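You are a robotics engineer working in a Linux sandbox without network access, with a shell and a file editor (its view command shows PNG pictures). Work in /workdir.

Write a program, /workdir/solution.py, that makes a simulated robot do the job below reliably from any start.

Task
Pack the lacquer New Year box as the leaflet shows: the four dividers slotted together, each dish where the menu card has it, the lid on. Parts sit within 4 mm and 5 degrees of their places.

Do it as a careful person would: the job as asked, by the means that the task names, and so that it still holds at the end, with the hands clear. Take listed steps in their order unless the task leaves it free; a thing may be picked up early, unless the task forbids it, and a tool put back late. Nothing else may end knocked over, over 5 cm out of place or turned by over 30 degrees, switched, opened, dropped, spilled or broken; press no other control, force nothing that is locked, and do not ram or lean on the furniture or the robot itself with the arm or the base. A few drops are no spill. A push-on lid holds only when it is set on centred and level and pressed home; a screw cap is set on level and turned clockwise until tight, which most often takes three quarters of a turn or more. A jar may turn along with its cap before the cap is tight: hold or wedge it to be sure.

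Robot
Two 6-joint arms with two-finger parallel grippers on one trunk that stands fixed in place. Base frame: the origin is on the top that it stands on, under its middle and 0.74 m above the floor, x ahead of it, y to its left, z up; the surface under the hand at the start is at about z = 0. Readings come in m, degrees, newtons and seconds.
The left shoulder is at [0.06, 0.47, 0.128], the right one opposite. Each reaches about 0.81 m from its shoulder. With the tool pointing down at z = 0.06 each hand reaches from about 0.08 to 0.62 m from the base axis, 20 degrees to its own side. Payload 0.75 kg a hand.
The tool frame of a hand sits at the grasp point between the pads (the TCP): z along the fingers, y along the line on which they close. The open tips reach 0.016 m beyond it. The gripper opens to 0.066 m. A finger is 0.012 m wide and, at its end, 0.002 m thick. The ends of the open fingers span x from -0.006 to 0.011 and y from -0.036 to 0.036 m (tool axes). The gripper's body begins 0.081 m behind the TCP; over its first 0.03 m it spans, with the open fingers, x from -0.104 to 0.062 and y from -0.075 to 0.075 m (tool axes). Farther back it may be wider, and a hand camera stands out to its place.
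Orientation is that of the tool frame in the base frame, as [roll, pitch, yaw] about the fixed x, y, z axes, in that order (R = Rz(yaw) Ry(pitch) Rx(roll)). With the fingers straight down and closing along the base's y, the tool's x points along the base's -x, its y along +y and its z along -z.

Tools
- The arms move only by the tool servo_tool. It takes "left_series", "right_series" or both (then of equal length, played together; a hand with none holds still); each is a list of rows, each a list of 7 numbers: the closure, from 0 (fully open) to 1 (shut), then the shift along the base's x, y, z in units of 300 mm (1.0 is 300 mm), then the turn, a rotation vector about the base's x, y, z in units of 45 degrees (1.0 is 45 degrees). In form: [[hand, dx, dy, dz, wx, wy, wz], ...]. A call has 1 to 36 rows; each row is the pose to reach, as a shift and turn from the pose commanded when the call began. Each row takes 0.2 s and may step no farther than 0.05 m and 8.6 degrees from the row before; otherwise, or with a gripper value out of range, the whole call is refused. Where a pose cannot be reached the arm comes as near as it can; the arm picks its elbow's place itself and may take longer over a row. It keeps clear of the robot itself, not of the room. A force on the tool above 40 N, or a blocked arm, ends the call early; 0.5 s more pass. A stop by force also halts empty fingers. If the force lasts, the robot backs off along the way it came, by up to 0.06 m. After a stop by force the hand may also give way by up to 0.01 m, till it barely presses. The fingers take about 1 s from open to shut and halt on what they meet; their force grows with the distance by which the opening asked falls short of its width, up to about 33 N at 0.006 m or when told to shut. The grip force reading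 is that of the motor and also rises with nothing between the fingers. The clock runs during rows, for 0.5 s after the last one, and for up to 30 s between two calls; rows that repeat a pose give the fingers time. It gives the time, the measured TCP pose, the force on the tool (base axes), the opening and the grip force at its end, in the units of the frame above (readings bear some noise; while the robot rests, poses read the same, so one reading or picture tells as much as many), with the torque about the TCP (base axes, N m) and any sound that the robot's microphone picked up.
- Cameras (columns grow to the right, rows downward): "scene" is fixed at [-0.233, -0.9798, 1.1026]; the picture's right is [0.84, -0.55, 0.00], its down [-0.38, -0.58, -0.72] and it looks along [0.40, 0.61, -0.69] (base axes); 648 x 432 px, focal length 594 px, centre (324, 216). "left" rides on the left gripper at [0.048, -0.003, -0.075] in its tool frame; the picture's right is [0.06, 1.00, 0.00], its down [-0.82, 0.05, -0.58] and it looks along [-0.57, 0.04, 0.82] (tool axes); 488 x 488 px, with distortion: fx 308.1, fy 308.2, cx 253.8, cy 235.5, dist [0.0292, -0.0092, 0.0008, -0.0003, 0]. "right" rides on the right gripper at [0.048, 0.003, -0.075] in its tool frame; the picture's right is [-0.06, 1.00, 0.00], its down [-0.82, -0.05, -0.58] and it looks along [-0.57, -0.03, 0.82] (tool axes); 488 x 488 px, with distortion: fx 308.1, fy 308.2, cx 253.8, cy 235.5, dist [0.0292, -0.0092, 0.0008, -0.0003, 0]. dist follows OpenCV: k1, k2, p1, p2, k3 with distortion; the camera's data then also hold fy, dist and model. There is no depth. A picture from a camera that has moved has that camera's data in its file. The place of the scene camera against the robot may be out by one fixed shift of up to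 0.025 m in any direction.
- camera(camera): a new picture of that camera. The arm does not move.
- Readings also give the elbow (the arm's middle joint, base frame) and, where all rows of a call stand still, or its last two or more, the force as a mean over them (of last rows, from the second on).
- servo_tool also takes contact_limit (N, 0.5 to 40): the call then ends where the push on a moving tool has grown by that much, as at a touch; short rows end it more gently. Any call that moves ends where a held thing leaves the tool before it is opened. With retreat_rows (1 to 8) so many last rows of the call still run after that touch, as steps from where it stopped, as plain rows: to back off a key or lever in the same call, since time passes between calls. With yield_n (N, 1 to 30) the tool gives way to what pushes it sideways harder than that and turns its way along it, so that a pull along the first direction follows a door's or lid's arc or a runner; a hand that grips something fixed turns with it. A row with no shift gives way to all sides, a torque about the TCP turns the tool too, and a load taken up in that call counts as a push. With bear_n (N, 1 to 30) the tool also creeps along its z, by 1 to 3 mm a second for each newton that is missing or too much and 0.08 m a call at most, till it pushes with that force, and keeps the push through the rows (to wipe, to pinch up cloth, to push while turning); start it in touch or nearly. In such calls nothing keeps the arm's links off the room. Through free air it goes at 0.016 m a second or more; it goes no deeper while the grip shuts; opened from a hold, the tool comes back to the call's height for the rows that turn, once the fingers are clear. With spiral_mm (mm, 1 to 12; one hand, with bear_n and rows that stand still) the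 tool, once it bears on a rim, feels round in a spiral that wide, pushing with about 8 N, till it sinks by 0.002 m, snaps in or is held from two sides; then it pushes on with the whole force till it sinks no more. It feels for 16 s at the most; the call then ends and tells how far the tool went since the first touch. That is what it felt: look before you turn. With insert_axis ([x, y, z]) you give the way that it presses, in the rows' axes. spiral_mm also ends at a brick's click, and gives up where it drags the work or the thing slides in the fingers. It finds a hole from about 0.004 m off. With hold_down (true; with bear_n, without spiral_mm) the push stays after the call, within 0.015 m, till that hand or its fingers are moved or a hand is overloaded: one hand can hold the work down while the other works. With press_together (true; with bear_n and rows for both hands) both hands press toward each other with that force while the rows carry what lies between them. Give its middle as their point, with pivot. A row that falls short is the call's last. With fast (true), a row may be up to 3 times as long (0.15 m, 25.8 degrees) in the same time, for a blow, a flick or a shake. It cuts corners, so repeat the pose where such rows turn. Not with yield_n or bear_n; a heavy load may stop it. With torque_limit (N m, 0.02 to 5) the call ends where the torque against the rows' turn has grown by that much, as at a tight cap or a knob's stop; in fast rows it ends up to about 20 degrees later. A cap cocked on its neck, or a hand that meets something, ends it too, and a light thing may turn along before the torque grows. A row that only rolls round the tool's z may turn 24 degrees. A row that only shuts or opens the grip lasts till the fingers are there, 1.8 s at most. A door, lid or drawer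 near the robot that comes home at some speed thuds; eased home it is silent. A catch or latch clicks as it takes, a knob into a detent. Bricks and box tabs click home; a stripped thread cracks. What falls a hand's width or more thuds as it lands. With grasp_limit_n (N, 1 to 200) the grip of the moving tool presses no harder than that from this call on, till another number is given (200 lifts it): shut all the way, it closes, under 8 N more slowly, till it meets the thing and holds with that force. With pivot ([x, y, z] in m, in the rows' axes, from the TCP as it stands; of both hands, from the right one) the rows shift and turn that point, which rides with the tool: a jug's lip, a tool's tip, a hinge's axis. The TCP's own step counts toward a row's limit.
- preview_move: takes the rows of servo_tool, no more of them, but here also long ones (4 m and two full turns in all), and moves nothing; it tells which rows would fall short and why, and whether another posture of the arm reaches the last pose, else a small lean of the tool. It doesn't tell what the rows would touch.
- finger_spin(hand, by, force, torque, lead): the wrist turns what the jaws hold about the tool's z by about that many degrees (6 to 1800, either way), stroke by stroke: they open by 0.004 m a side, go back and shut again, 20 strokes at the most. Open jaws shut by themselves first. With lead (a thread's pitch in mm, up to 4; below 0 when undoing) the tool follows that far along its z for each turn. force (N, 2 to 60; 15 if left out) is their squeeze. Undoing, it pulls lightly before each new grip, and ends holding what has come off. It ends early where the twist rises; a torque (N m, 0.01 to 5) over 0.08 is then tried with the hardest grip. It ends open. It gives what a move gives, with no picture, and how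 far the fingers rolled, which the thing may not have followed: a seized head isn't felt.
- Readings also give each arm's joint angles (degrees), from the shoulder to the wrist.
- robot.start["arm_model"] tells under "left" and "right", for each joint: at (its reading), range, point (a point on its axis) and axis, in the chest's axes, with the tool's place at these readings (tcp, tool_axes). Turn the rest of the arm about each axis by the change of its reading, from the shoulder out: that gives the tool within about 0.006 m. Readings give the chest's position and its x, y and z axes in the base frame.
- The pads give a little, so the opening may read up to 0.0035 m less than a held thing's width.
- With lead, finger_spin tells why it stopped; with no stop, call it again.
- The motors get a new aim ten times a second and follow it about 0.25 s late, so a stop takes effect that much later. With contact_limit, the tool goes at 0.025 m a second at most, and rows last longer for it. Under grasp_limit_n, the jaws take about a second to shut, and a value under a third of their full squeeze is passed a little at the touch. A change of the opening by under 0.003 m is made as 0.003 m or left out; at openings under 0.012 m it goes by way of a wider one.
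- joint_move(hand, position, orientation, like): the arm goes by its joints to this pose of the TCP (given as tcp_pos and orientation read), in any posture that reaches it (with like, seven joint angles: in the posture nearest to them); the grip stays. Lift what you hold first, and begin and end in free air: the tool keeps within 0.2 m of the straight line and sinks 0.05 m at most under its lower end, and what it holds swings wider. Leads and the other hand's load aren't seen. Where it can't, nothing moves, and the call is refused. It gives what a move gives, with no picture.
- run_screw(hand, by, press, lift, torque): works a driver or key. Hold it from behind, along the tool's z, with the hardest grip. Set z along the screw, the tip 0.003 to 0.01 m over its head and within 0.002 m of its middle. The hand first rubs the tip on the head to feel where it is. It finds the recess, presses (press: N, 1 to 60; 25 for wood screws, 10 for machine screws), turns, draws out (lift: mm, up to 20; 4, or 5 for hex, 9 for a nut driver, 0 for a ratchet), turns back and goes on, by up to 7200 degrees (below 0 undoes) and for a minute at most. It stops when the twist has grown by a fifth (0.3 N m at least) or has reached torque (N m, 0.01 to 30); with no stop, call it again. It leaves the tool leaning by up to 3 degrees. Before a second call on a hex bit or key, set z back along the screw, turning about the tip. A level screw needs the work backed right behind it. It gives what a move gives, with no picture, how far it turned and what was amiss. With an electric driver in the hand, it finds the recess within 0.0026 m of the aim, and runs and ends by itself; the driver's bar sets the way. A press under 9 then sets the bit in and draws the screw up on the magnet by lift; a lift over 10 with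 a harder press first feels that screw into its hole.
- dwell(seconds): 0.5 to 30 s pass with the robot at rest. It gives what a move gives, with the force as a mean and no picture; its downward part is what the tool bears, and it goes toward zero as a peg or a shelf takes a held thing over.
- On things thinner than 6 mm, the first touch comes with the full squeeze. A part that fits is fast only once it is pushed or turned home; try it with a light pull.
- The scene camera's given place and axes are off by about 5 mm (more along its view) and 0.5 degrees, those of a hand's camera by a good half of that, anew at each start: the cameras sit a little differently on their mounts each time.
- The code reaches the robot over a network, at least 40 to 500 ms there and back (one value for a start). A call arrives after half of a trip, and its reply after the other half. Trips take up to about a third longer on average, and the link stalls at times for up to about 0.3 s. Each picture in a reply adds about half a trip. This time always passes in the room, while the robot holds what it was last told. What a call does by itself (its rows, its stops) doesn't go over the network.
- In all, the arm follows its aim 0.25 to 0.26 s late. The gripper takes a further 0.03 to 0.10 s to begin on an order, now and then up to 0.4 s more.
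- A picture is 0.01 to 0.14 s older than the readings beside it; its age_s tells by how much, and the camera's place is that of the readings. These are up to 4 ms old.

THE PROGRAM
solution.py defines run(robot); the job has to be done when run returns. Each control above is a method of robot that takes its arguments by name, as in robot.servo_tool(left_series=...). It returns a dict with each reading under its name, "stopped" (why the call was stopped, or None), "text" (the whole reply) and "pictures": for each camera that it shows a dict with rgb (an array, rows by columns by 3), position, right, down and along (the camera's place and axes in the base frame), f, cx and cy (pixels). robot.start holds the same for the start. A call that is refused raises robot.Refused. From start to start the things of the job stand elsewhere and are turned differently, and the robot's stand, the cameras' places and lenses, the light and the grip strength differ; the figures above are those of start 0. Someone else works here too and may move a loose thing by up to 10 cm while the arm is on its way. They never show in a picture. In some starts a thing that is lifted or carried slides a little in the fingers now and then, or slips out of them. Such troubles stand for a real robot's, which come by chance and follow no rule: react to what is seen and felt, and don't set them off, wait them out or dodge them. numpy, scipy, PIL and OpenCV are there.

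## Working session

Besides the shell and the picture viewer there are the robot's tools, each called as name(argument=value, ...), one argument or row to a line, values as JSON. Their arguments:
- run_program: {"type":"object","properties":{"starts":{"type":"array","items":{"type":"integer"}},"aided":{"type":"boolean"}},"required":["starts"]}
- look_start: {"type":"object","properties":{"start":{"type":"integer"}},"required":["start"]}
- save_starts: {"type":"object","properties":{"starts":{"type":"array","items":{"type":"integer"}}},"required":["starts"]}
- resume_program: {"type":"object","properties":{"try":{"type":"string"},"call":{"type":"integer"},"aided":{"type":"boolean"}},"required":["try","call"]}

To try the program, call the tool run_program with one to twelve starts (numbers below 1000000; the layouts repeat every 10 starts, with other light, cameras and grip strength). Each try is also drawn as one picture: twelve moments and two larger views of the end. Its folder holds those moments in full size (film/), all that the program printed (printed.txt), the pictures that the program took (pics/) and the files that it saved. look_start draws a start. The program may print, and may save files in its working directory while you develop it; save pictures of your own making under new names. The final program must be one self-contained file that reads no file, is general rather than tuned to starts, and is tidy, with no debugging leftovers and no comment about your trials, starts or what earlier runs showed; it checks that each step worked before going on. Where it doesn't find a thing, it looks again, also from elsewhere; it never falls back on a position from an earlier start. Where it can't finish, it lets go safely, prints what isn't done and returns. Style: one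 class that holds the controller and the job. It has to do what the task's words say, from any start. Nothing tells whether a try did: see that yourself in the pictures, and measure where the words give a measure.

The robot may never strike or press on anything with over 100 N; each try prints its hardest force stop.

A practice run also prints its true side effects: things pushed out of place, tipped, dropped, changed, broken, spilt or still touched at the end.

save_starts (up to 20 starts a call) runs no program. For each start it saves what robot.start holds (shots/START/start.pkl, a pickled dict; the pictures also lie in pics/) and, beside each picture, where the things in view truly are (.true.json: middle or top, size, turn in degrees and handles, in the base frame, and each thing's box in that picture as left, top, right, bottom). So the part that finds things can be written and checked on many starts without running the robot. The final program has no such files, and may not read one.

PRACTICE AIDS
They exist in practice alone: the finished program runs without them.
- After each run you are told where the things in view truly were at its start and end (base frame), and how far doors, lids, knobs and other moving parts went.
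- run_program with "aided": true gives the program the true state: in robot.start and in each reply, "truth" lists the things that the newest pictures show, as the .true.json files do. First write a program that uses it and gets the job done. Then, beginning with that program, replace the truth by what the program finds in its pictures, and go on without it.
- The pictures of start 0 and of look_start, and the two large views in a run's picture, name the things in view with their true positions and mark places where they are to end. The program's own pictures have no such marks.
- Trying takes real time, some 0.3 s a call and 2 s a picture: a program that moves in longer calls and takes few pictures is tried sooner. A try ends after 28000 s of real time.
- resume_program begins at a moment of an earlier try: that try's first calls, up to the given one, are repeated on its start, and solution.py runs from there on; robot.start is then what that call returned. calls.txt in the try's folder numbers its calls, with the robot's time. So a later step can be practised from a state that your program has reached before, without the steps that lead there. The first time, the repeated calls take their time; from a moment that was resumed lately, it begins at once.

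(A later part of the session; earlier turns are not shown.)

```bash
cd /workdir; sed -n 380,743p src/c_ctl.py; cat ev.py rel.py
```

```text
        found = fit(view, guess, model, [0.004, 0.001, 0.0002, 0.002, 0.002, 0.05], (8, 5, 3))
        shift, clarity = lengthwise(view, found.pose, colour, 0.035)
        found = fit(view, found.pose @ flat(0, shift), model, [0.002, 0.0001, 0.0002, 0.002, 0.002, 0.02], (2, 2))
        self.note("divider", found.count, found.share, shift, clarity, untwist(inverse(guess) @ found.pose) * 1e3)
        if found.count < 35 or clarity < 0.9:
            raise Trouble("a %s divider is not in its place in the rack" % colour)
        self.rack = level(found.pose @ flat(-at))
        return level(found.pose, RACK_FLOOR)

    def divider_grip(self, divider):
        """A grip in the middle or, next to the arm's own foot, one toward an end, leaning outward if need be."""
        arm = self.right
        if (divider[:2, 3] - arm.points[0, :2]) @ divider[:2, 1] < 0:
            divider = divider @ flat(yaw=180)
        grips = [pinch(apply(divider, [0, 0, 0.014]), along(divider), 0, 0.008)]
        grips += [pinch(apply(end, [0, offset, 0.014 + 0.1 * max(offset - 0.02, 0)]), heading(end) + 90 * side,
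                        lean * side, 0.008)
                  for offset, lean in OFF_CENTRE for end in (divider, divider @ flat(yaw=180)) for side in (-1, 1)]
        for grip in grips:
            if self.is_clear(arm, grip):
                self.note("grip", (inverse(divider) @ grip)[1, 3], heading(grip), grip[:3, 2])
                return grip
        raise Trouble("a divider stands too near the arm's foot")

    def take_divider(self, slots):
        arm, divider = self.right, self.find_divider(slots)
        self.fingers(arm, 0.018)
        grip = self.divider_grip(divider)
        outward = grip[:2, 3] - arm.points[0, :2]
        aside = flat(*outward * max(0.24 / np.linalg.norm(outward) - 1, 0), 0.09) @ grip
        self.move(arm, aside)
        self.move(arm, flat(z=0.06) @ grip)
        self.settle(arm, flat(z=0.025) @ grip, 0.0015)
        self.settle(arm, grip, 0.001, 0.01)
        self.hold(arm, divider, DIVIDER_GRIP)
        view, model = self.look(arm), divider_edges(next(iter(slots.values())))
        found = fit(view, view.tool @ arm.held, model, [0.002, 1e-4, 1e-4, 1e-3, 0.002, 0.02], (10, 5, 3, 2))
        self.note("in hand", found.count, untwist(inverse(view.tool @ arm.held) @ found.pose) * 1e3)
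        if found.count >= 12:
            arm.held = inverse(view.tool) @ found.pose
        self.move(arm, flat(z=0.025) @ grip, 0.01)
        self.move(arm, flat(z=0.08) @ grip)
        self.move(arm, aside)

    def set_divider(self, seat):
        """Lowers the held divider into the box askew, so that its ends clear the walls, then squares and seats it."""
        arm, held = self.right, self.right.held

        def goal(seat, height=0.0, askew=0.0):
            return self.box @ seat @ flat(z=height, yaw=askew) @ inverse(held)

        seats = [T for T in (seat, seat @ flat(yaw=180))
                 if all(reach(arm, goal(T, *stage)) is not None for stage in ((0, 0), (0.04, 0), (0.075, 15)))]
        if not seats:
            raise Trouble("a divider's seat is out of reach")
        seat = min(seats, key=lambda T: abs(wrap(heading(goal(T)) - 45)))
        outline = apply(inverse(held), hand_outline(0) * [1, 0, 1])
        over_wall = outline[abs(abs(outline[:, 1]) - BOX_HALF) < 0.0075, 2].min(initial=1)
        bottom = max(BOX_TOP + 0.005 - BOX_FLOOR - over_wall, 0)
        self.note("bottom", bottom)
        self.travel(arm, goal(seat, 0.075, 15))
        self.look(arm)  # dev
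        self.settle(arm, goal(seat, 0.06, 15), 0.0015)
        self.settle(arm, goal(seat, 0.04, 15), 0.0008, 0.01)
        self.move(arm, goal(seat, 0.04), 0.01)
        self.approach(arm, goal(seat), 0.039, 0.028, 0.001, 0.1)
        self.dividers += 1
        self.press_home(arm, goal(seat), 0.024, bottom)
        self.look(arm)  # dev
        self.release(arm)

    def is_seated(self, seat, colour):
        """Whether the divider's top edge runs where it should, seen aslant; an end that sits high shows as a shift."""
        model = divider_edges(colour) if colour == "gold" else divider_outline
        for yaw in (45, 135, -45):
            view = self.inspect(self.right, seat[:2, 3], (heading(self.box) + yaw, -15, 0, 0.25))
            if view:
                found = fit(view, seat, model, [0.002, 1e-4, 1e-4, 1e-3, 1e-3, 0.02], (5, 3, 2))
                x, *_, turn = untwist(inverse(seat) @ found.pose)
                self.note("seated", found.count, found.share, x * 1e3, turn * 1e2)
                if found.count > 18 and found.share > 0.55 and abs(x) + 0.1 * abs(turn) < 0.0032:
                    return True
        return False

    def reseat(self, seat):
        """Takes hold of a divider that rests on the box's guides, which lines it up, and presses it down."""
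        arm, seat = self.right, self.box @ seat
        grip = pinch(apply(seat, [0, 0, 0.024]), along(seat), 0, 0.004)
        self.travel(arm, flat(z=0.05) @ grip)
        self.fingers(arm, 0.02)
        self.settle(arm, flat(z=0.035) @ grip, 0.0015)
        self.approach(arm, grip, 0.012, 0, 0.001, 0.1)
        self.hold(arm, seat @ flat(z=0.013), DIVIDER_GRIP)
        self.press_home(arm, seat @ inverse(arm.held), 0.009, 0)
        self.release(arm)

    def pack_divider(self, number):
        seat, slots = flat(*SEATS[number]), dict(list(RACK.items())[number:])
        self.locate("box")
        if self.dividers == number:
            self.take_divider(slots)
            self.set_divider(seat)
        else:
            self.reseat(seat)
        self.locate("box")
        if not self.is_seated(self.box @ seat, next(iter(slots.values()))):
            raise Trouble("a divider is not down in its guides")

    # ------------------------------------------------------------ the dishes

    def survey_dishes(self):
        """Finds the dishes on the table with the left hand's camera; the first time, it calibrates that arm."""
        arm, sightings, first = self.left, [], not self.left.calibrated
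        self.make_way(arm)
        for angles in ((-70, 0, 0, 0.3), (-100, 10, 10, 0.28), (-35, 0, -10, 0.28)) if first else ():
            view = self.inspect(arm, self.box[:2, 3], angles)
            found = view and self.find_square(view, "box", self.box)
            if found:
                sightings.append(("box", found))
                self.calibrate(arm, sightings)
        arm.calibrated = True
        wanted, places, looks = [name for name in DISHES if name not in self.packed], {}, {}
        for count, (target, angles) in enumerate(TABLE_VIEWS):
            view = self.inspect(arm, target, angles)
            for found in spot_dishes(view, flat(0.35, 0.08), 0.33, 0.5) if view else ():
                if abs(apply(inverse(self.box), found.pose[:3, 3])[:2]).max() > BOX_HALF:
                    key = next((key for key, T in places.items() if apart(T, found.pose) < 0.025), str(len(places)))
                    places[key] = level(found.pose)
                    looks.setdefault(key, []).append(found.kinds)
                    sightings.append((key, bearing(view, found.pose)))
            if first and places:
                things, misfits = self.calibrate(arm, sightings)
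                places = {key: things[key] for key in places}
                self.note("left", misfits.round(1))
            if count >= 4 * first and places:
                unlike = np.array([np.median(kinds, 0) for kinds in looks.values()])
                unlike = unlike[:, [list(DISHES).index(name) for name in wanted]]
                self.dishes = {wanted[kind]: list(places.values())[place] for place, kind
                               in zip(*linear_sum_assignment(np.minimum(unlike, 6))) if unlike[place, kind] < 4.5}
                if len(self.dishes) == len(wanted):
                    return

    def room(self, goal, width, without):
        """The least distance from the hand at goal to the box's walls, the leaflet and the other dishes."""
        points = apply(goal, hand_outline(width))
        size = abs(apply(inverse(self.box), points)[:, :2]).max(1)
        inside = abs(apply(inverse(self.box), goal[:3, 3])[:2]).max() < BOX_HALF
        gaps = [(BOX_INNER - size if inside else size - BOX_HALF, points[:, 2] - BOX_TOP)]
        if inside:
            across = abs(abs(apply(inverse(self.box), points)[:, :2]) - SLOT).min(1) - DIVIDER[0] / 2
            gaps.append((across, points[:, 2] - BOX_FLOOR - DIVIDER[2]))
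        others = {**self.dishes, **{name: self.box @ cell for name, cell in self.packed.items()}}
        for T in (T for name, T in others.items() if name != without):
            gaps.append((np.linalg.norm(points[:, :2] - T[:2, 3], axis=1) - DISH_RADIUS,
                         points[:, 2] - T[2, 3] - DISH_RIM - 0.004))
        leaflet = max(0.5, goal[0, 3] + 0.05) + 0.5 * points[:, 2] - points[:, 0]
        return min(leaflet.min(), np.max(gaps, axis=1).min())

    def dish_grip(self, arm, name, place, lean, width):
        """The grip with that lean on a dish at place that has the most room, and that room; or None."""
        outward = np.degrees(np.arctan2(*(place[:2, 3] - arm.points[0, :2])[::-1]))
        grips = []
        for yaw in heading(self.box) + np.arange(0, 360, 15):
            grip = dish_pinch(place, yaw, lean)
            room = self.room(grip, width, name)
            grips.append((min(room, 0.008) - 1e-5 * abs(wrap(yaw - outward)), room, grip))
        for _, room, grip in sorted(grips, key=lambda grip: -grip[0]):
            if room > 0 and reach(arm, flat(z=0.04) @ grip) is not None and self.is_clear(arm, grip):
                return Record(room=room, yaw=heading(grip), lean=lean, width=width)
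        return None

    def dish_plan(self, arm, name, source, target, leans):
        """Grips with one lean, so that the dish stays level, for taking it at source and setting it at target."""
        best = None
        for lean in leans:
            take = self.dish_grip(arm, name, source, lean, 0.055 if source[2, 3] > 0.003 else 0.062)
            put = take and self.dish_grip(arm, name, target, lean, 0.052)
            if put and (best is None or min(take.room, put.room) > best.room):
                best = Record(arm=arm, take=take, put=put, target=target, room=min(take.room, put.room))
                if best.room > 0.004:
                    break
        return best

    def free_spots(self, name):
        """Places on the table that both arms reach, the best first."""
        spots = []
        for x, y, _ in (grid(0.14, 0.01) + [0.3, 0, 0]).reshape(-1, 3):
            room = min([apart(flat(x, y), T) - 0.065 for other, T in self.dishes.items() if other != name]
                       + [abs(apply(inverse(self.box), [x, y, 0])[:2]).max() - BOX_HALF - 0.045, 0.025])
            far = max(np.linalg.norm(arm.points[0, :2] - [x, y]) for arm in self.arms.values())
            if room > 0 and far < 0.64:
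                spots.append((min(room, 0.015) * 4 + room - max(far, 0.55) - 0.05 * abs(x - 0.25), x, y))
        chosen = []
        for _, x, y in sorted(spots, reverse=True):
            if all(apart(flat(x, y), T) > 0.04 for T in chosen):
                chosen.append(flat(x, y))
        return chosen[:4]

    def see_dish(self, view, name, near, half, least):
        """Pose of this dish in the view, within half of near and on the same level; or None."""
        kind = list(DISHES).index(name)
        dishes = [found for found in spot_dishes(view, near, half, least) if found.kinds[kind] < found.kinds.min() + 1]
        found = max(dishes, key=lambda found: found.score - 0.1 * found.kinds[kind], default=None)
        self.note("see", name, *(found and (found.score, found.kinds[kind], found.kinds.min(), untwist(inverse(near) @ found.pose)[:2] * 1e3) or ()))
        return found and level(found.pose, near[2, 3])

    def follow_dish(self, arm, name, within):
        """Measures a dish again from where the hand is; trouble if it is not within that distance of its last place."""
        before = self.dishes.pop(name)
        place = self.see_dish(self.look(arm), name, before, 0.035, 0.4)
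        if place is not None:
            self.dishes[name] = place
        if place is None or apart(place, before) > within:
            raise Trouble("the %s dish is not where it was" % name)
        return place

    def find_dish(self, name):
        """Searches for a dish on the left arm's side of the table, then in the box and on the other side."""
        self.survey_dishes()
        places = [(self.box @ flat(z=BOX_FLOOR), 0.085), (flat(0.2, -0.22), 0.13), (flat(0.5, -0.25), 0.13)]
        for yaw, (near, half) in product((45, 0, 90), places):
            if name not in self.dishes:
                self.make_way(self.right)
                view = self.inspect(self.right, near[:2, 3], (yaw, 12, 0, 0.3))
                place = view and self.see_dish(view, name, near, half, 0.5)
                if place is not None:
                    self.dishes[name] = place
        if name not in self.dishes:
            raise Trouble("the %s dish was not found" % name)

    def take_dish(self, arm, name, grip):
        """Closes in on a dish, measuring it anew at each stage, and lifts it."""
        def goal(back):
            return dish_pinch(self.dishes[name], grip.yaw, grip.lean) @ flat(z=-back)

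        self.travel(arm, self.above(arm, goal(0.06), goal(0.06)[2, 3]))
        self.fingers(arm, grip.width)
        self.follow_dish(arm, name, 0.012)
        self.settle(arm, goal(0.026), 0.0015)
        self.follow_dish(arm, name, 0.003)
        self.settle(arm, goal(0), 0.0012, 0.015)
        self.hold(arm, self.follow_dish(arm, name, 0.004), DISH_GRIP, 20)
        self.move(arm, self.above(arm, goal(0), 0.08), 0.02)

    def set_dish(self, arm, name, grip, target):
        goal = hand_pose([0, 0, 0], grip.yaw, grip.lean)
        goal[:3, 3] = target[:3, 3] - (goal @ arm.held)[:3, 3]
        self.travel(arm, self.above(arm, goal, goal[2, 3] + 0.06))
        self.look(arm)  # dev
        self.settle(arm, flat(z=0.035) @ goal, 0.002, 0.02)
        self.approach(arm, goal, 0.028, 0.014, 0.0012)
        self.dishes[name] = target
        self.lower(arm, goal, 0.01, -0.003)
        self.look(arm)  # dev
        self.release(arm)
        self.follow_dish(arm, name, 0.035)

    def plan_dish(self, name, cell):
        """The next move for a dish: to its cell or, if the right arm cannot do that, to a spot between the arms."""
        source = self.dishes[name]
        if np.linalg.norm(source[:2, 3] - self.right.points[0, :2]) < 0.63:
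            self.make_way(self.right)
            plan = self.dish_plan(self.right, name, source, cell, (0, -15, 15, -25))
            if plan:
                return plan
        for arm in (self.left, self.right):
            self.make_way(arm)
            for spot in self.free_spots(name):
                plan = self.dish_plan(arm, name, source, spot, (0, -15, -25, -35))
                if plan:
                    return plan
        raise Trouble("there is no room to grip the %s dish" % name)

    def pack_dish(self, number):
        """Brings the dish that the menu card has at this number into its cell."""
        name, cell = self.menu[number], flat(*CELLS[number])
        for _ in range(5):
            if name not in self.dishes:
                self.find_dish(name)
            if apart(self.dishes[name], self.box @ cell) < 0.0025:
                del self.dishes[name]
                self.packed[name] = cell
                return
            plan = self.plan_dish(name, self.box @ cell)
            self.note("plan", name, plan.arm.name, self.dishes[name][:2, 3], plan.target[:2, 3], plan.take.lean, *[(round(g.yaw), round(float(g.room) * 1e3, 1)) for g in (plan.take, plan.put)])
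            self.take_dish(plan.arm, name, plan.take)
            self.set_dish(plan.arm, name, plan.put, plan.target)
            if plan.target[2, 3] > 0:
                self.locate("box")
        raise Trouble("the %s dish is not in its cell" % name)

    def check_dishes(self):
        """Looks over the full box, and sets right any dish that has shifted."""
        for number in ORDER:
            if self.menu[number] not in self.packed:
                self.pack_dish(number)
        unseen, self.packed = self.packed, {}
        for yaw in (0, 90, 45, 135, -45):
            view = unseen and self.inspect(self.right, self.box[:2, 3], (heading(self.box) + yaw, 15, 0, 0.25))
            for name, cell in list(unseen.items()) if view and self.track(view, "box") else ():
                place = self.see_dish(view, name, self.box @ cell, 0.02, 0.6)
                if place is not None and apart(place, self.box @ unseen.pop(name)) < 0.003:
                    self.packed[name] = cell
                elif place is not None:
                    self.dishes[name] = place
        if len(self.packed) < len(CELLS):
            raise Trouble("a dish has shifted in its cell")

    # ------------------------------------------------------------ the lid

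    def lid_on_box(self):
        """The lid's full pose if it lies on the box, else None."""
        for yaw in (45, 0):
            view = self.inspect(self.right, self.box[:2, 3], (heading(self.box) + yaw, 5, 0, 0.28))
            score, guess = spot_lid(view, self.box[:2, 3], 0.2, LID_SEAT) if view else (0, None)
            if score > 0.2 and apart(guess, self.box) < 0.06:
                found = fit(view, guess, lid_edges, [0.01] * 3 + [0.05] * 3, (18, 10, 6, 3, 2, 2))
                self.note("lid on box", score, found.count, found.share, untwist(inverse(self.box @ flat(z=LID_SEAT)) @ found.pose) * 1e3)
                if found.count > 45 and found.share > 0.45:
                    return found.pose
        return None

    def put_lid(self):
        """Takes the lid by its knob, from the table or from where it lies askew on the box, and seats it."""
        arm = self.right
        self.make_way(arm)
        lid = self.lid_on_box() if self.covered else None
        if lid is None:
            self.locate("box")
            self.locate("lid")
            self.travel(arm, flat(z=0.07) @ knob_pinch(self.lid))
            if not self.track(self.look(arm), "lid"):
                raise Trouble("the lid is not where it was")
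            lid = self.lid
        grip = knob_pinch(lid)
        self.travel(arm, self.above(arm, grip, grip[2, 3] + 0.05))
        self.fingers(arm, 0.05)
        self.settle(arm, flat(z=0.025) @ grip, 0.0015)
        self.settle(arm, grip, 0.001, 0.015)
        self.hold(arm, level(lid, lid[2, 3]), KNOB_GRIP)
        goal = self.box @ flat(z=LID_SEAT) @ inverse(arm.held)
        self.move(arm, self.above(arm, grip, goal[2, 3] + 0.035), 0.02)
        self.look(arm)  # dev
        self.covered, shift = True, goal[:3, 3] - grip[:3, 3]
        self.move(arm, flat(min(shift[0], 0), 0.1 * shift[1], shift[2] + 0.035) @ grip, 0.02)
        self.move(arm, flat(z=0.035) @ goal, 0.025)
        self.approach(arm, goal, 0.031, 0.019, 0.001, 0.1)
        self.look(arm)  # dev
        self.press_home(arm, goal, 0.015, 0)
        self.look(arm)  # dev
        self.release(arm)
        lid = self.lid_on_box()
        if lid is None or apply(lid, OUTWARD * BOX_HALF)[:, 2].max() > LID_SEAT + 0.003:
            raise Trouble("the lid does not sit on the box")

    skip = 0  # dev
    def mark(self, *what):  # dev
        pass  # dev
    def note(self, *what):  # dev
        pass  # dev


def run(robot):
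    Packer(robot).work()
from dv import *
def shot_tool(L,s):
    a=Record(**L['arms'][s['hand']].__dict__); a.offsets,a.mount,a.base=arm_errors(a,s['errors']); a.base=s['base']; return tool_pose(a,s['q'])
def events(D,thr=1.5,verbose=True):
    L=loadrun(D); T=alltruth(L); P=Record(); st=L['state']
    # gauge from the survey checkpoint
    try: ck=pickle.load(open(D+'/ck_survey.pkl','rb'))[1]; G=gauge(Record(box=ck['box'],lid=ck['lid']),T)
    except Exception as e: print('no gauge',e); return
    last={}; ref=None; out=[]; handled=set()
    for s in L['shots']:
        tr=s['truth'] or []; heldt=None
        if s.get('held') is not None:
            tool=shot_tool(L,s); H=tool@s['held']
            c=[(np.linalg.norm(apply(G,t['centre'])-apply(H,[0,0,.016])),i) for i,t in enumerate(tr) if 'rack' not in t['name'] and 'box' not in t['name']]
            if c and min(c)[0]<.04:
                heldt=tr[min(c)[1]]; d=apply(inverse(H),apply(G,heldt['centre'])); d=s['held'][:3,:3]@d; handled.add(heldt['name'])
                key=(s['hand'],heldt['name'],round(s['held'][0,3],5))
                if ref is None or ref[0]!=key: ref=(key,d,heldt['tilt'])
                dd=(d-ref[1])*1e3
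                if (np.linalg.norm(dd)>thr+1.5 or heldt['tilt']>3) and verbose: out.append('%d SLIDE %s %s %s tilt %s w %.1f'%(s['n'],s['hand'][0],heldt['name'],dd,heldt['tilt'],s['width']*1e3))
            else: out.append('%d LOST %s w %.1f'%(s['n'],s['hand'],s['width']*1e3))
        else: ref=None
        for t in tr:
            if t is heldt or 'divider' in t['name'] and 'rack' not in t['name'] or t['name']=='leaflet': 
                if t is heldt: last.pop(t['name'],None)
                continue
            p=np.array(t['centre'])
            if t['name'] in last and np.linalg.norm(p-last[t['name']][0])>.006: out.append('%d MOVED %s since %d: %s -> %s tilt %s yaw %s->%s'%(s['n'],t['name'],last[t['name']][1],last[t['name']][0]*1e3,p*1e3,t['tilt'],last[t['name']][2],t['yaw']))
            last[t['name']]=(p,s['n'],t['yaw'])
    return out
if __name__=='__main__':
    for D in sys.argv[1:]:
        print('==',D); o=events(D) or []
        for l in o[:14]: print('  ',l)
"""end state of aided runs relative to the box"""
from dv import *
import re
for D in sys.argv[1:]:
    t=open(D+'/out.txt').read(); L=loadrun(D); T={}
    for s in L['shots']:
        for x in s['truth'] or []:
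            if 'divider' not in x['name']: T[x['name']]=x
    B=T['lacquer box']; M=inverse(flat(*B['centre'][:2],0,B['yaw']+90)); menu=L['state']['menu']
    e=[np.linalg.norm(apply(M,T[n+' dish']['centre'])[:2]-c[:2])*1e3 for n,c in zip(menu,CELLS)]
    l=T['lacquer lid']; m=re.findall(r'MARK (\d+) .* (\d+) t=',t)[-1]
    print(D[-2:],'steps',m,'dishes',np.round(e,1),'lid',apply(M,l['centre'])*1e3,l['yaw']-B['yaw'],l['tilt'],'| replaced',len(re.findall(r'plan .* (\[.*\]) \1',t)))
```

run_program(
  starts=[50,51,52,53,54,55,56,57,58,59],
  aided=true,
)

```text
start 50: the program ran to its end; ended at 800 s after 532 calls; force stops 0; side effects: none; picture: runs/021_start50/film.png
truly, at the start (base frame, m): lacquer box middle [0.39, -0.14, 0.026], turned -83.0 degrees; gold divider middle [0.118, -0.308, 0.017], turned -63.0 degrees; black divider middle [0.172, -0.281, 0.017], turned -63.0 degrees; gold divider middle [0.145, -0.294, 0.017], turned -63.0 degrees; black divider middle [0.199, -0.267, 0.017], turned -63.0 degrees; bean dish middle [0.351, 0.03, 0.019], turned -87.0 degrees; chestnut dish middle [0.243, 0.242, 0.019], turned -28.0 degrees; pea dish middle [0.482, 0.114, 0.019], turned -2.0 degrees; fish cake dish middle [0.21, -0.08, 0.019], turned -3.0 degrees; prawn dish middle [0.453, 0.201, 0.019], turned 78.0 degrees; omelette dish middle [0.158, 0.117, 0.019], turned 112.0 degrees; kelp dish middle [0.43, 0.027, 0.019], turned 140.0 degrees; lotus root dish middle [0.37, 0.208, 0.019], turned -171.0 degrees; roe dish middle [0.239, 0.039, 0.019], turned -161.0 degrees; lacquer lid middle [0.454, -0.435, 0.018], turned -81.0 degrees; divider rack middle [0.158, -0.288, 0.008], turned -63.0 degrees
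truly, at the end (base frame, m): lacquer box middle [0.391, -0.14, 0.026], turned -83.0 degrees; gold divider middle [0.425, -0.136, 0.018], turned -83.0 degrees; black divider middle [0.386, -0.106, 0.018], turned -174.0 degrees; gold divider middle [0.357, -0.143, 0.018], turned -83.0 degrees; black divider middle [0.395, -0.173, 0.018], turned -174.0 degrees; bean dish middle [0.351, 0.03, 0.019], turned -87.0 degrees; chestnut dish middle [0.243, 0.242, 0.019], turned -28.0 degrees; pea dish middle [0.482, 0.114, 0.019], turned -2.0 degrees; fish cake dish middle [0.21, -0.08, 0.019], turned -3.0 degrees; prawn dish middle [0.453, 0.201, 0.019], turned 78.0 degrees; omelette dish middle [0.158, 0.117, 0.019], turned 112.0 degrees; kelp dish middle [0.454, -0.056, 0.029], turned -173.0 degrees; roe dish middle [0.467, -0.199, 0.025], turned 94.0 degrees; lacquer lid middle [0.454, -0.435, 0.018], turned -81.0 degrees; spinner nut middle [0.237, 0.45, 0.013], turned -90.0 degrees; oil cup middle [0.307, 0.49, 0.015], turned -90.0 degrees

start 51: the program ran to its end; ended at 1206 s after 967 calls; force stops 0; side effects: none; picture: runs/021_start51/film.png
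truly, at the start (base frame, m): lacquer box middle [0.357, -0.151, 0.026], turned -108.0 degrees; gold divider middle [0.203, -0.424, 0.017], turned -102.0 degrees; black divider middle [0.262, -0.437, 0.017], turned -102.0 degrees; gold divider middle [0.233, -0.43, 0.017], turned -102.0 degrees; black divider middle [0.291, -0.443, 0.017], turned -102.0 degrees; bean dish middle [0.34, 0.022, 0.019], turned -88.0 degrees; chestnut dish middle [0.215, 0.229, 0.019], turned -71.0 degrees; pea dish middle [0.467, 0.127, 0.019], turned 6.0 degrees; fish cake dish middle [0.156, -0.027, 0.019], turned 37.0 degrees; prawn dish middle [0.447, 0.241, 0.019], turned 54.0 degrees; omelette dish middle [0.248, 0.032, 0.019], turned 76.0 degrees; kelp dish middle [0.435, 0.05, 0.019], turned 158.0 degrees; lotus root dish middle [0.362, 0.242, 0.019], turned 165.0 degrees; roe dish middle [0.247, 0.137, 0.019], turned -111.0 degrees; lacquer lid middle [0.457, -0.42, 0.018], turned -93.0 degrees; leaflet middle [0.617, 0.009, 0.133], turned -93.0 degrees
truly, at the end (base frame, m): lacquer box middle [0.357, -0.151, 0.026], turned -107.0 degrees; gold divider middle [0.39, -0.16, 0.018], turned 73.0 degrees; black divider middle [0.367, -0.118, 0.018], turned 162.0 degrees; gold divider middle [0.325, -0.14, 0.018], turned -107.0 degrees; black divider middle [0.348, -0.182, 0.018], turned 162.0 degrees; bean dish middle [0.314, -0.067, 0.025], turned -44.0 degrees; chestnut dish middle [0.292, -0.129, 0.025], turned -27.0 degrees; pea dish middle [0.273, -0.194, 0.025], turned 52.0 degrees; fish cake dish middle [0.379, -0.085, 0.025], turned -7.0 degrees; prawn dish middle [0.357, -0.15, 0.025], turned 24.0 degrees; omelette dish middle [0.337, -0.215, 0.025], turned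 -59.0 degrees; kelp dish middle [0.442, -0.106, 0.025], turned 112.0 degrees; lotus root dish middle [0.422, -0.17, 0.025], turned 75.0 degrees; roe dish middle [0.403, -0.238, 0.025], turned 100.0 degrees; lacquer lid middle [0.357, -0.15, 0.064], turned -108.0 degrees; divider rack middle [0.246, -0.433, 0.008], turned -102.0 degrees

start 52: the program ran to its end; ended at 1181 s after 1076 calls; force stops 0; side effects: none; picture: runs/021_start52/film.png
truly, at the start (base frame, m): lacquer box middle [0.387, -0.134, 0.026], turned -78.0 degrees; gold divider middle [0.188, -0.426, 0.017], turned -95.0 degrees; black divider middle [0.248, -0.431, 0.017], turned -95.0 degrees; gold divider middle [0.218, -0.429, 0.017], turned -95.0 degrees; black divider middle [0.278, -0.434, 0.017], turned -95.0 degrees; bean dish middle [0.34, 0.034, 0.019], turned -101.0 degrees; chestnut dish middle [0.25, 0.229, 0.019], turned -88.0 degrees; pea dish middle [0.448, 0.12, 0.019], turned -26.0 degrees; fish cake dish middle [0.213, 0.04, 0.019], turned 4.0 degrees; prawn dish middle [0.423, 0.214, 0.019], turned 81.0 degrees; omelette dish middle [0.18, 0.113, 0.019], turned 77.0 degrees; kelp dish middle [0.48, 0.041, 0.019], turned 141.0 degrees; lotus root dish middle [0.341, 0.214, 0.019], turned -146.0 degrees; roe dish middle [0.318, 0.118, 0.019], turned -142.0 degrees; lacquer lid middle [0.445, -0.441, 0.018], turned -89.0 degrees; leaflet middle [0.641, -0.054, 0.133], turned -91.0 degrees
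truly, at the end (base frame, m): lacquer box middle [0.389, -0.131, 0.026], turned -78.0 degrees; gold divider middle [0.422, -0.124, 0.018], turned -78.0 degrees; black divider middle [0.382, -0.098, 0.018], turned -168.0 degrees; gold divider middle [0.356, -0.138, 0.018], turned -78.0 degrees; black divider middle [0.396, -0.164, 0.018], turned -168.0 degrees; bean dish middle [0.308, -0.079, 0.025], turned -26.0 degrees; chestnut dish middle [0.325, -0.144, 0.025], turned -27.0 degrees; pea dish middle [0.339, -0.21, 0.025], turned 53.0 degrees; fish cake dish middle [0.377, -0.063, 0.025], turned -11.0 degrees; prawn dish middle [0.39, -0.129, 0.025], turned 53.0 degrees; omelette dish middle [0.404, -0.198, 0.025], turned -28.0 degrees; lotus root dish middle [0.455, -0.116, 0.025], turned 169.0 degrees; roe dish middle [0.469, -0.182, 0.025], turned 79.0 degrees; lacquer lid middle [0.389, -0.131, 0.064], turned -78.0 degrees; divider rack middle [0.233, -0.43, 0.008], turned -96.0 degrees; spinner nut middle [0.237, 0.45, 0.013], turned -90.0 degrees

start 53: the program ran to its end; ended at 1061 s after 845 calls; force stops 0; side effects: none; picture: runs/021_start53/film.png
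truly, at the start (base frame, m): lacquer box middle [0.329, -0.163, 0.026], turned -80.0 degrees; gold divider middle [0.194, -0.443, 0.017], turned -81.0 degrees; black divider middle [0.253, -0.434, 0.017], turned -81.0 degrees; gold divider middle [0.224, -0.438, 0.017], turned -81.0 degrees; black divider middle [0.283, -0.429, 0.017], turned -81.0 degrees; bean dish middle [0.354, 0.047, 0.019], turned -74.0 degrees; chestnut dish middle [0.173, 0.148, 0.019], turned -31.0 degrees; pea dish middle [0.436, 0.117, 0.019], turned -5.0 degrees; fish cake dish middle [0.204, 0.007, 0.019], turned 65.0 degrees; prawn dish middle [0.421, 0.193, 0.019], turned 81.0 degrees; omelette dish middle [0.272, 0.084, 0.019], turned 93.0 degrees; kelp dish middle [0.433, 0.02, 0.019], turned 155.0 degrees; lotus root dish middle [0.256, 0.156, 0.019], turned -158.0 degrees; roe dish middle [0.347, 0.125, 0.019], turned -130.0 degrees; lacquer lid middle [0.45, -0.441, 0.018], turned -98.0 degrees; leaflet middle [0.603, 0.038, 0.133], turned -82.0 degrees
truly, at the end (base frame, m): lacquer box middle [0.33, -0.162, 0.026], turned -80.0 degrees; gold divider middle [0.364, -0.155, 0.018], turned 100.0 degrees; black divider middle [0.324, -0.128, 0.018], turned -170.0 degrees; gold divider middle [0.297, -0.168, 0.018], turned -80.0 degrees; black divider middle [0.337, -0.195, 0.018], turned -170.0 degrees; bean dish middle [0.253, -0.109, 0.025], turned 16.0 degrees; pea dish middle [0.276, -0.241, 0.025], turned 132.0 degrees; fish cake dish middle [0.318, -0.095, 0.025], turned 50.0 degrees; prawn dish middle [0.331, -0.161, 0.025], turned 36.0 degrees; omelette dish middle [0.341, -0.227, 0.025], turned -12.0 degrees; kelp dish middle [0.384, -0.083, 0.025], turned 155.0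 degrees; lotus root dish middle [0.396, -0.15, 0.025], turned 172.0 degrees; roe dish middle [0.407, -0.214, 0.025], turned 96.0 degrees; lacquer lid middle [0.331, -0.161, 0.064], turned -80.0 degrees; divider rack middle [0.239, -0.436, 0.008], turned -81.0 degrees; spinner nut middle [0.237, 0.45, 0.013], turned -90.0 degrees

start 54: the program ran to its end; ended at 978 s after 721 calls; force stops 0; side effects: none; picture: runs/021_start54/film.png
truly, at the start (base frame, m): lacquer box middle [0.32, -0.134, 0.026], turned -93.0 degrees; gold divider middle [0.194, -0.446, 0.017], turned -81.0 degrees; black divider middle [0.253, -0.437, 0.017], turned -81.0 degrees; gold divider middle [0.224, -0.442, 0.017], turned -81.0 degrees; black divider middle [0.283, -0.433, 0.017], turned -81.0 degrees; bean dish middle [0.347, 0.032, 0.019], turned -96.0 degrees; chestnut dish middle [0.145, 0.208, 0.019], turned -67.0 degrees; pea dish middle [0.433, 0.118, 0.019], turned -4.0 degrees; fish cake dish middle [0.142, -0.018, 0.019], turned -2.0 degrees; prawn dish middle [0.527, 0.218, 0.019], turned 99.0 degrees; omelette dish middle [0.166, 0.084, 0.019], turned 139.0 degrees; kelp dish middle [0.43, 0.037, 0.019], turned 141.0 degrees; lotus root dish middle [0.256, 0.178, 0.019], turned -166.0 degrees; roe dish middle [0.334, 0.109, 0.019], turned -133.0 degrees; lacquer lid middle [0.46, -0.457, 0.018], turned -88.0 degrees; leaflet middle [0.622, -0.048, 0.133], turned -84.0 degrees
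truly, at the end (base frame, m): lacquer box middle [0.32, -0.134, 0.026], turned -93.0 degrees; gold divider middle [0.354, -0.135, 0.018], turned 87.0 degrees; black divider middle [0.321, -0.099, 0.018], turned 177.0 degrees; gold divider middle [0.286, -0.131, 0.018], turned -93.0 degrees; black divider middle [0.319, -0.167, 0.018], turned 177.0 degrees; bean dish middle [0.347, 0.032, 0.019], turned -96.0 degrees; chestnut dish middle [0.145, 0.208, 0.019], turned -67.0 degrees; pea dish middle [0.433, 0.118, 0.019], turned -4.0 degrees; fish cake dish middle [0.142, -0.018, 0.019], turned -2.0 degrees; prawn dish middle [0.527, 0.218, 0.019], turned 99.0 degrees; omelette dish middle [0.084, 0.108, 0.019], turned 2.0 degrees; kelp dish middle [0.39, -0.07, 0.025], turned 36.0 degrees; lotus root dish middle [0.388, -0.136, 0.025], turned 164.0 degrees; roe dish middle [0.384, -0.206, 0.025], turned 96.0 degrees; lacquer lid middle [0.46, -0.457, 0.018], turned -88.0 degrees; divider rack middle [0.239, -0.439, 0.008], turned -82.0 degrees

start 55: the program ran to its end; ended at 1174 s after 850 calls; force stops 0; side effects: none; picture: runs/021_start55/film.png
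truly, at the start (base frame, m): lacquer box middle [0.343, -0.124, 0.026], turned -84.0 degrees; gold divider middle [0.177, -0.374, 0.017], turned -87.0 degrees; black divider middle [0.236, -0.371, 0.017], turned -87.0 degrees; gold divider middle [0.206, -0.372, 0.017], turned -87.0 degrees; black divider middle [0.266, -0.369, 0.017], turned -87.0 degrees; bean dish middle [0.34, 0.043, 0.019], turned -62.0 degrees; chestnut dish middle [0.231, 0.231, 0.019], turned -54.0 degrees; pea dish middle [0.443, 0.139, 0.019], turned -5.0 degrees; fish cake dish middle [0.154, -0.052, 0.019], turned -3.0 degrees; prawn dish middle [0.473, 0.235, 0.019], turned 101.0 degrees; omelette dish middle [0.21, 0.049, 0.019], turned 90.0 degrees; kelp dish middle [0.425, 0.054, 0.019], turned 165.0 degrees; lotus root dish middle [0.26, 0.127, 0.019], turned 157.0 degrees; roe dish middle [0.36, 0.142, 0.019], turned -155.0 degrees; lacquer lid middle [0.451, -0.441, 0.018], turned -80.0 degrees; leaflet middle [0.612, -0.029, 0.133], turned -83.0 degrees
truly, at the end (base frame, m): lacquer box middle [0.344, -0.123, 0.026], turned -84.0 degrees; gold divider middle [0.378, -0.119, 0.018], turned 96.0 degrees; black divider middle [0.34, -0.09, 0.018], turned -174.0 degrees; gold divider middle [0.31, -0.127, 0.018], turned -84.0 degrees; black divider middle [0.348, -0.157, 0.018], turned -174.0 degrees; bean dish middle [0.27, -0.064, 0.025], turned -3.0 degrees; chestnut dish middle [0.278, -0.13, 0.025], turned 6.0 degrees; pea dish middle [0.285, -0.196, 0.025], turned -110.0 degrees; fish cake dish middle [0.336, -0.057, 0.025], turned -33.0 degrees; prawn dish middle [0.345, -0.122, 0.025], turned 102.0 degrees; omelette dish middle [0.352, -0.189, 0.025], turned -30.0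 degrees; kelp dish middle [0.404, -0.048, 0.025], turned 134.0 degrees; lotus root dish middle [0.412, -0.116, 0.025], turned 143.0 degrees; roe dish middle [0.418, -0.182, 0.025], turned 70.0 degrees; lacquer lid middle [0.345, -0.123, 0.064], turned -84.0 degrees; divider rack middle [0.221, -0.371, 0.008], turned -87.0 degrees

start 56: the program ran to its end; ended at 1130 s after 939 calls; force stops 0; side effects: none; picture: runs/021_start56/film.png
truly, at the start (base frame, m): lacquer box middle [0.324, -0.166, 0.026], turned -81.0 degrees; gold divider middle [0.209, -0.421, 0.017], turned -88.0 degrees; black divider middle [0.269, -0.42, 0.017], turned -88.0 degrees; gold divider middle [0.239, -0.421, 0.017], turned -88.0 degrees; black divider middle [0.299, -0.419, 0.017], turned -88.0 degrees; bean dish middle [0.354, 0.03, 0.019], turned -77.0 degrees; chestnut dish middle [0.208, 0.219, 0.019], turned -88.0 degrees; pea dish middle [0.432, 0.141, 0.019], turned -3.0 degrees; fish cake dish middle [0.23, 0.019, 0.019], turned 24.0 degrees; prawn dish middle [0.432, 0.217, 0.019], turned 64.0 degrees; omelette dish middle [0.144, 0.049, 0.019], turned 146.0 degrees; kelp dish middle [0.426, 0.016, 0.019], turned 162.0 degrees; lotus root dish middle [0.309, 0.229, 0.019], turned 153.0 degrees; roe dish middle [0.279, 0.111, 0.019], turned -110.0 degrees; lacquer lid middle [0.46, -0.452, 0.018], turned -93.0 degrees; leaflet middle [0.597, 0.01, 0.133], turned -86.0 degrees
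truly, at the end (base frame, m): lacquer box middle [0.325, -0.166, 0.026], turned -81.0 degrees; gold divider middle [0.358, -0.16, 0.018], turned -81.0 degrees; black divider middle [0.319, -0.132, 0.018], turned -171.0 degrees; gold divider middle [0.291, -0.17, 0.018], turned -81.0 degrees; black divider middle [0.33, -0.198, 0.018], turned -171.0 degrees; bean dish middle [0.249, -0.11, 0.025], turned 13.0 degrees; chestnut dish middle [0.259, -0.176, 0.025], turned -14.0 degrees; pea dish middle [0.269, -0.242, 0.025], turned -94.0 degrees; fish cake dish middle [0.313, -0.098, 0.025], turned 9.0 degrees; prawn dish middle [0.325, -0.164, 0.025], turned -40.0 degrees; omelette dish middle [0.334, -0.23, 0.025], turned 27.0 degrees; kelp dish middle [0.382, -0.088, 0.025], turned 132.0 degrees; lotus root dish middle [0.391, -0.156, 0.025], turned 93.0 degrees; roe dish middle [0.402, -0.222, 0.025], turned 101.0 degrees; lacquer lid middle [0.324, -0.165, 0.064], turned -81.0 degrees; divider rack middle [0.255, -0.42, 0.008], turned -88.0 degrees

start 57: the program ran to its end; ended at 1289 s after 922 calls; force stops 0; side effects: none; picture: runs/021_start57/film.png
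truly, at the start (base frame, m): lacquer box middle [0.31, -0.148, 0.026], turned -76.0 degrees; gold divider middle [0.209, -0.41, 0.017], turned -109.0 degrees; black divider middle [0.266, -0.43, 0.017], turned -109.0 degrees; gold divider middle [0.238, -0.42, 0.017], turned -109.0 degrees; black divider middle [0.294, -0.439, 0.017], turned -109.0 degrees; bean dish middle [0.342, 0.023, 0.019], turned -79.0 degrees; chestnut dish middle [0.249, 0.213, 0.019], turned -73.0 degrees; pea dish middle [0.442, 0.136, 0.019], turned -21.0 degrees; fish cake dish middle [0.253, 0.029, 0.019], turned 29.0 degrees; prawn dish middle [0.421, 0.249, 0.019], turned 58.0 degrees; omelette dish middle [0.16, 0.068, 0.019], turned 88.0 degrees; kelp dish middle [0.463, 0.041, 0.019], turned 157.0 degrees; lotus root dish middle [0.333, 0.234, 0.019], turned -148.0 degrees; roe dish middle [0.343, 0.141, 0.019], turned -152.0 degrees; lacquer lid middle [0.46, -0.415, 0.018], turned -90.0 degrees; leaflet middle [0.609, -0.008, 0.133], turned -91.0 degrees
truly, at the end (base frame, m): lacquer box middle [0.311, -0.148, 0.026], turned -76.0 degrees; gold divider middle [0.344, -0.139, 0.018], turned -76.0 degrees; black divider middle [0.303, -0.115, 0.018], turned -165.0 degrees; gold divider middle [0.279, -0.157, 0.018], turned -76.0 degrees; black divider middle [0.32, -0.181, 0.018], turned -165.0 degrees; bean dish middle [0.231, -0.099, 0.025], turned -19.0 degrees; chestnut dish middle [0.245, -0.164, 0.025], turned -14.0 degrees; pea dish middle [0.262, -0.229, 0.025], turned 160.0 degrees; fish cake dish middle [0.295, -0.081, 0.025], turned 15.0 degrees; prawn dish middle [0.311, -0.148, 0.025], turned 147.0 degrees; omelette dish middle [0.329, -0.214, 0.025],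 turned -17.0 degrees; kelp dish middle [0.361, -0.066, 0.025], turned 113.0 degrees; lotus root dish middle [0.378, -0.13, 0.025], turned 154.0 degrees; roe dish middle [0.394, -0.197, 0.025], turned 60.0 degrees; lacquer lid middle [0.312, -0.147, 0.064], turned -75.0 degrees; divider rack middle [0.252, -0.425, 0.008], turned -109.0 degrees

start 58: the program ran to its end; ended at 1024 s after 910 calls; force stops 0; side effects: none; picture: runs/021_start58/film.png
truly, at the start (base frame, m): lacquer box middle [0.38, -0.263, 0.026], turned -102.0 degrees; gold divider middle [0.195, -0.506, 0.017], turned -110.0 degrees; black divider middle [0.251, -0.526, 0.017], turned -110.0 degrees; gold divider middle [0.223, -0.516, 0.017], turned -110.0 degrees; black divider middle [0.279, -0.536, 0.017], turned -110.0 degrees; bean dish middle [0.359, -0.053, 0.019], turned -82.0 degrees; chestnut dish middle [0.152, 0.095, 0.019], turned -75.0 degrees; pea dish middle [0.438, 0.021, 0.019], turned -22.0 degrees; fish cake dish middle [0.172, -0.097, 0.019], turned 16.0 degrees; prawn dish middle [0.43, 0.143, 0.019], turned 87.0 degrees; omelette dish middle [0.269, 0.061, 0.019], turned 114.0 degrees; kelp dish middle [0.444, -0.069, 0.019], turned 170.0 degrees; lotus root dish middle [0.325, 0.154, 0.019], turned -173.0 degrees; roe dish middle [0.347, 0.036, 0.019], turned -129.0 degrees; lacquer lid middle [0.452, -0.51, 0.018], turned -90.0 degrees; leaflet middle [0.625, -0.163, 0.133], turned -92.0 degrees
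truly, at the end (base frame, m): lacquer box middle [0.38, -0.262, 0.026], turned -102.0 degrees; gold divider middle [0.414, -0.269, 0.018], turned 78.0 degrees; black divider middle [0.387, -0.228, 0.018], turned 169.0 degrees; gold divider middle [0.347, -0.255, 0.018], turned -102.0 degrees; black divider middle [0.374, -0.295, 0.018], turned 168.0 degrees; bean dish middle [0.328, -0.183, 0.025], turned -6.0 degrees; pea dish middle [0.301, -0.315, 0.025], turned 158.0 degrees; fish cake dish middle [0.395, -0.196, 0.025], turned -29.0 degrees; prawn dish middle [0.382, -0.261, 0.025], turned 27.0 degrees; omelette dish middle [0.367, -0.328, 0.025], turned -6.0 degrees; kelp dish middle [0.459, -0.209, 0.025], turned 155.0 degrees; lotus root dish middle [0.445, -0.275, 0.025], turned 157.0 degrees; roe dish middle [0.435, -0.344, 0.025], turned 112.0 degrees; lacquer lid middle [0.38, -0.262, 0.064], turned -102.0 degrees; spinner nut middle [0.237, 0.35, 0.013], turned -90.0 degrees; oil cup middle [0.307, 0.39, 0.015], turned -90.0 degrees

start 59: the program ran to its end; ended at 1230 s after 917 calls; force stops 0; side effects: none; picture: runs/021_start59/film.png
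truly, at the start (base frame, m): lacquer box middle [0.392, -0.146, 0.026], turned -103.0 degrees; gold divider middle [0.182, -0.447, 0.017], turned -91.0 degrees; black divider middle [0.242, -0.448, 0.017], turned -91.0 degrees; gold divider middle [0.212, -0.447, 0.017], turned -91.0 degrees; black divider middle [0.272, -0.448, 0.017], turned -91.0 degrees; bean dish middle [0.337, 0.029, 0.019], turned -98.0 degrees; chestnut dish middle [0.273, 0.242, 0.019], turned -75.0 degrees; pea dish middle [0.427, 0.133, 0.019], turned -10.0 degrees; fish cake dish middle [0.175, -0.057, 0.019], turned 61.0 degrees; prawn dish middle [0.427, 0.257, 0.019], turned 67.0 degrees; omelette dish middle [0.18, 0.114, 0.019], turned 111.0 degrees; kelp dish middle [0.47, 0.038, 0.019], turned 166.0 degrees; lotus root dish middle [0.348, 0.235, 0.019], turned -176.0 degrees; roe dish middle [0.292, 0.158, 0.019], turned -126.0 degrees; lacquer lid middle [0.442, -0.446, 0.018], turned -87.0 degrees; fan propeller middle [0.439, 0.465, 0.016], turned -90.0 degrees
truly, at the end (base frame, m): lacquer box middle [0.392, -0.145, 0.026], turned -103.0 degrees; gold divider middle [0.426, -0.152, 0.018], turned 77.0 degrees; black divider middle [0.4, -0.111, 0.018], turned 167.0 degrees; gold divider middle [0.36, -0.137, 0.018], turned -103.0 degrees; black divider middle [0.385, -0.178, 0.018], turned 167.0 degrees; bean dish middle [0.342, -0.064, 0.025], turned -52.0 degrees; chestnut dish middle [0.328, -0.13, 0.025], turned -46.0 degrees; pea dish middle [0.311, -0.197, 0.025], turned -101.0 degrees; fish cake dish middle [0.408, -0.078, 0.025], turned 16.0 degrees; prawn dish middle [0.393, -0.145, 0.025], turned 38.0 degrees; omelette dish middle [0.378, -0.211, 0.025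], turned -24.0 degrees; kelp dish middle [0.472, -0.095, 0.025], turned 107.0 degrees; lotus root dish middle [0.458, -0.159, 0.025], turned 124.0 degrees; roe dish middle [0.444, -0.226, 0.025], turned 99.0 degrees; lacquer lid middle [0.393, -0.145, 0.064], turned -103.0 degrees; divider rack middle [0.227, -0.447, 0.008], turned -91.0 degrees
```

```bash
cd /workdir; for d in runs/021*; do echo == $d; grep -E "TROUBLE|Stopped|NOTE|MOVED|Traceback" $d/out.txt | cut -c1-200 | head -14; done; python3 ev.py runs/021*; python3 rel.py runs/021_start5[12356789]
```

```text
== runs/021_start50
NOTE 392 ['stopped in row 7 (right hand): the held thing left the tool; the commanded pose is now the measured one']
392 TROUBLE a part slipped out of the right hand
404 TROUBLE the kelp dish is not where it was
436 TROUBLE the kelp dish is not where it was
467 TROUBLE the kelp dish is not where it was
498 TROUBLE the kelp dish is not where it was
529 TROUBLE the kelp dish is not where it was
Stopped: the kelp dish is not where it was. Not done: fill cell 1 of the menu card, fill cell 6 of the menu card, fill cell 5 of the menu card, fill cell 4 of the menu card, fill cell 9 of the menu ca
== runs/021_start51
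877 TROUBLE a dish has shifted in its cell
== runs/021_start52
320 TROUBLE the roe dish is not where it was
NOTE 471 ['stopped in row 5 (left hand): the held thing left the tool; the commanded pose is now the measured one']
471 TROUBLE a part slipped out of the left hand
480 TROUBLE the kelp dish is not where it was
NOTE 756 ['stopped in row 5 (left hand): the held thing left the tool; the commanded pose is now the measured one']
756 TROUBLE a part slipped out of the left hand
NOTE 1025 ['stopped in row 7 (right hand): the held thing left the tool; the commanded pose is now the measured one']
1025 TROUBLE a part slipped out of the right hand
== runs/021_start53
627 TROUBLE the pea dish is not where it was
== runs/021_start54
NOTE 531 ['stopped in row 5 (right hand): the held thing left the tool; the commanded pose is now the measured one']
531 TROUBLE a part slipped out of the right hand
548 TROUBLE the omelette dish is not where it was
594 TROUBLE the omelette dish was not found
636 TROUBLE the omelette dish was not found
678 TROUBLE the omelette dish was not found
720 TROUBLE the omelette dish was not found
Stopped: the omelette dish was not found. Not done: fill cell 6 of the menu card, fill cell 5 of the menu card, fill cell 4 of the menu card, fill cell 9 of the menu card, fill cell 8 of the menu card
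== runs/021_start55
== runs/021_start56
261 TROUBLE the roe dish is not where it was
== runs/021_start57
568 TROUBLE the prawn dish is not where it was
== runs/021_start58
830 TROUBLE a dish has shifted in its cell
== runs/021_start59
== runs/021_start50
   404 MOVED kelp dish since 388: [430.  27.  19.] -> [454. -56.  29.] tilt 90 yaw 140.0->-173.0
== runs/021_start51
== runs/021_start52
   320 MOVED roe dish since 307: [192. -58.  19.] -> [ 163. -150.   19.] tilt 0 yaw -172.0->-176.0
   480 MOVED kelp dish since 469: [480.  41.  19.] -> [473.  49.  19.] tilt 0 yaw 141.0->144.0
   765 MOVED pea dish since 754: [448. 120.  19.] -> [457. 118.  19.] tilt 0 yaw -26.0->-22.0
== runs/021_start53
   627 MOVED pea dish since 620: [436. 117.  19.] -> [422. 178.  19.] tilt 0 yaw -5.0->-3.0
== runs/021_start54
   548 MOVED omelette dish since 529: [166.  84.  19.] -> [ 84. 108.  19.] tilt 180 yaw 139.0->2.0
== runs/021_start55
== runs/021_start56
   261 MOVED roe dish since 247: [279. 111.  19.] -> [271. 164.  19.] tilt 0 yaw -110.0->-109.0
== runs/021_start57
   568 MOVED prawn dish since 560: [164.  60.  19.] -> [223. 105.  19.] tilt 0 yaw 43.0->42.0
== runs/021_start58
== runs/021_start59
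51 steps ('17', '966') dishes [1.2 1.  3.4 2.9 1.  0.4 1.6 2.5 1.6] lid [-0.29  0.96 64.  ] -1.0 0 | replaced 1
52 steps ('17', '1075') dishes [0.4 1.1 0.8 3.  2.2 1.6 1.3 2.  1.9] lid [ 0.  0. 64.] 0.0 0 | replaced 0
53 steps ('17', '844') dishes [1.3 0.4 2.6 0.9 1.4 1.4 1.7 0.4 1.3] lid [ 1.16  0.81 64.  ] 0.0 0 | replaced 0
55 steps ('17', '849') dishes [1.2 1.2 0.8 1.3 1.4 1.3 0.8 0.8 1.2] lid [ 0.99 -0.1  64.  ] 0.0 0 | replaced 0
56 steps ('17', '938') dishes [1.6 0.6 0.2 2.2 2.  2.8 0.9 0.6 0.9] lid [-0.83  1.14 64.  ] 0.0 0 | replaced 1
57 steps ('17', '921') dishes [1.2 2.5 1.5 1.8 0.  1.9 1.5 0.8 0.5] lid [ 1.21  0.73 64.  ] 1.0 0 | replaced 0
58 steps ('17', '909') dishes [1.4 1.2 4.  1.1 2.2 1.  0.7 2.  1.4] lid [ 0.  0. 64.] 0.0 0 | replaced 1
59 steps ('17', '916') dishes [0.7 1.2 1.7 1.8 1.  1.2 0.5 1.5 1.7] lid [ 0.97  0.22 64.  ] 0.0 0 | replaced 0
```

```bash
cd /workdir; cat an24.py; grep -nE "^(37|38|39|40)[0-9] |NOTE 392" runs/021_start50/out.txt | cut -c1-200; echo; grep -nE "^(51|52|53|54)[0-9] |NOTE 531" runs/021_start54/out.txt | cut -c1-200
```

```text
from dv import *
L=loadrun(sys.argv[1]); a,b=int(sys.argv[2]),int(sys.argv[3]); h=sys.argv[4] if len(sys.argv)>4 else 'right'
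for n,k,kw,o in L['log']:
    if a<=n<=b:
        if k=='servo_tool': print(n,len(kw.get(h+'_series',[])),np.array(kw.get(h+'_series',[[0]*7])[-1][1:4])*300,np.array(o[h+'_tcp_pos'])*1e3,o[h+'_orientation'],o[h+'_width'],o[h+'_gripper_force'],o[h+'_force'],o['time'])
        elif k=='camera': print(n,'cam',[(t['name'][:5],t['centre'],t['tilt']) for t in o.get('truth') or [] if len(sys.argv)>5 and sys.argv[5] in t['name']])
118:376 plan kelp right [0.42 0.04] [ 0.44 -0.06] -25 (83, 8.2) (53, 3.2)
119:380 see kelp 0.83 2.0483 2.0483 [-0.16 -0.59]
120:384 settle 3 [ 1.34  1.03  0.8   5.54 -5.8  -4.52]
121:385 see kelp 0.8013 1.8744 1.8744 [ 0.09 -0.18]
122:387 settle 1 [-0.16 -0.42 -0.58 -0.93  2.96 -2.77]
123:388 see kelp 0.7553 1.8327 1.8327 [0.19 0.07]
124:389 width 0.0445
125:NOTE 392 ['stopped in row 7 (right hand): the held thing left the tool; the commanded pose is now the measured one']
126:392 TROUBLE a part slipped out of the right hand
127:400 plan kelp right [0.42 0.04] [ 0.44 -0.06] -25 (83, 8.2) (53, 3.2)
128:404 see kelp
129:404 TROUBLE the kelp dish is not where it was

156:521 plan omelette right [0.16 0.09] [ 0.31 -0.19] -25 (73, 22.2) (-47, 3.2)
157:525 see omelette 0.8006 0.8544 0.8544 [-0.76 -0.6 ]
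158:526 settle 0 [-0.21  0.6  -0.38 -1.17  2.26 -3.58]
159:527 see omelette 0.7968 2.0879 2.0879 [ 0.08 -0.01]
160:528 settle 0 [ 0.33 -0.53 -0.26 -1.53  2.83 -4.49]
161:529 see omelette 0.7552 2.6588 2.6588 [-0.06  0.12]
162:530 width 0.045
163:NOTE 531 ['stopped in row 5 (right hand): the held thing left the tool; the commanded pose is now the measured one']
164:531 TROUBLE a part slipped out of the right hand
165:544 plan omelette right [0.16 0.09] [ 0.31 -0.19] -25 (73, 22.2) (-47, 3.2)
166:548 see omelette
167:548 TROUBLE the omelette dish is not where it was
```

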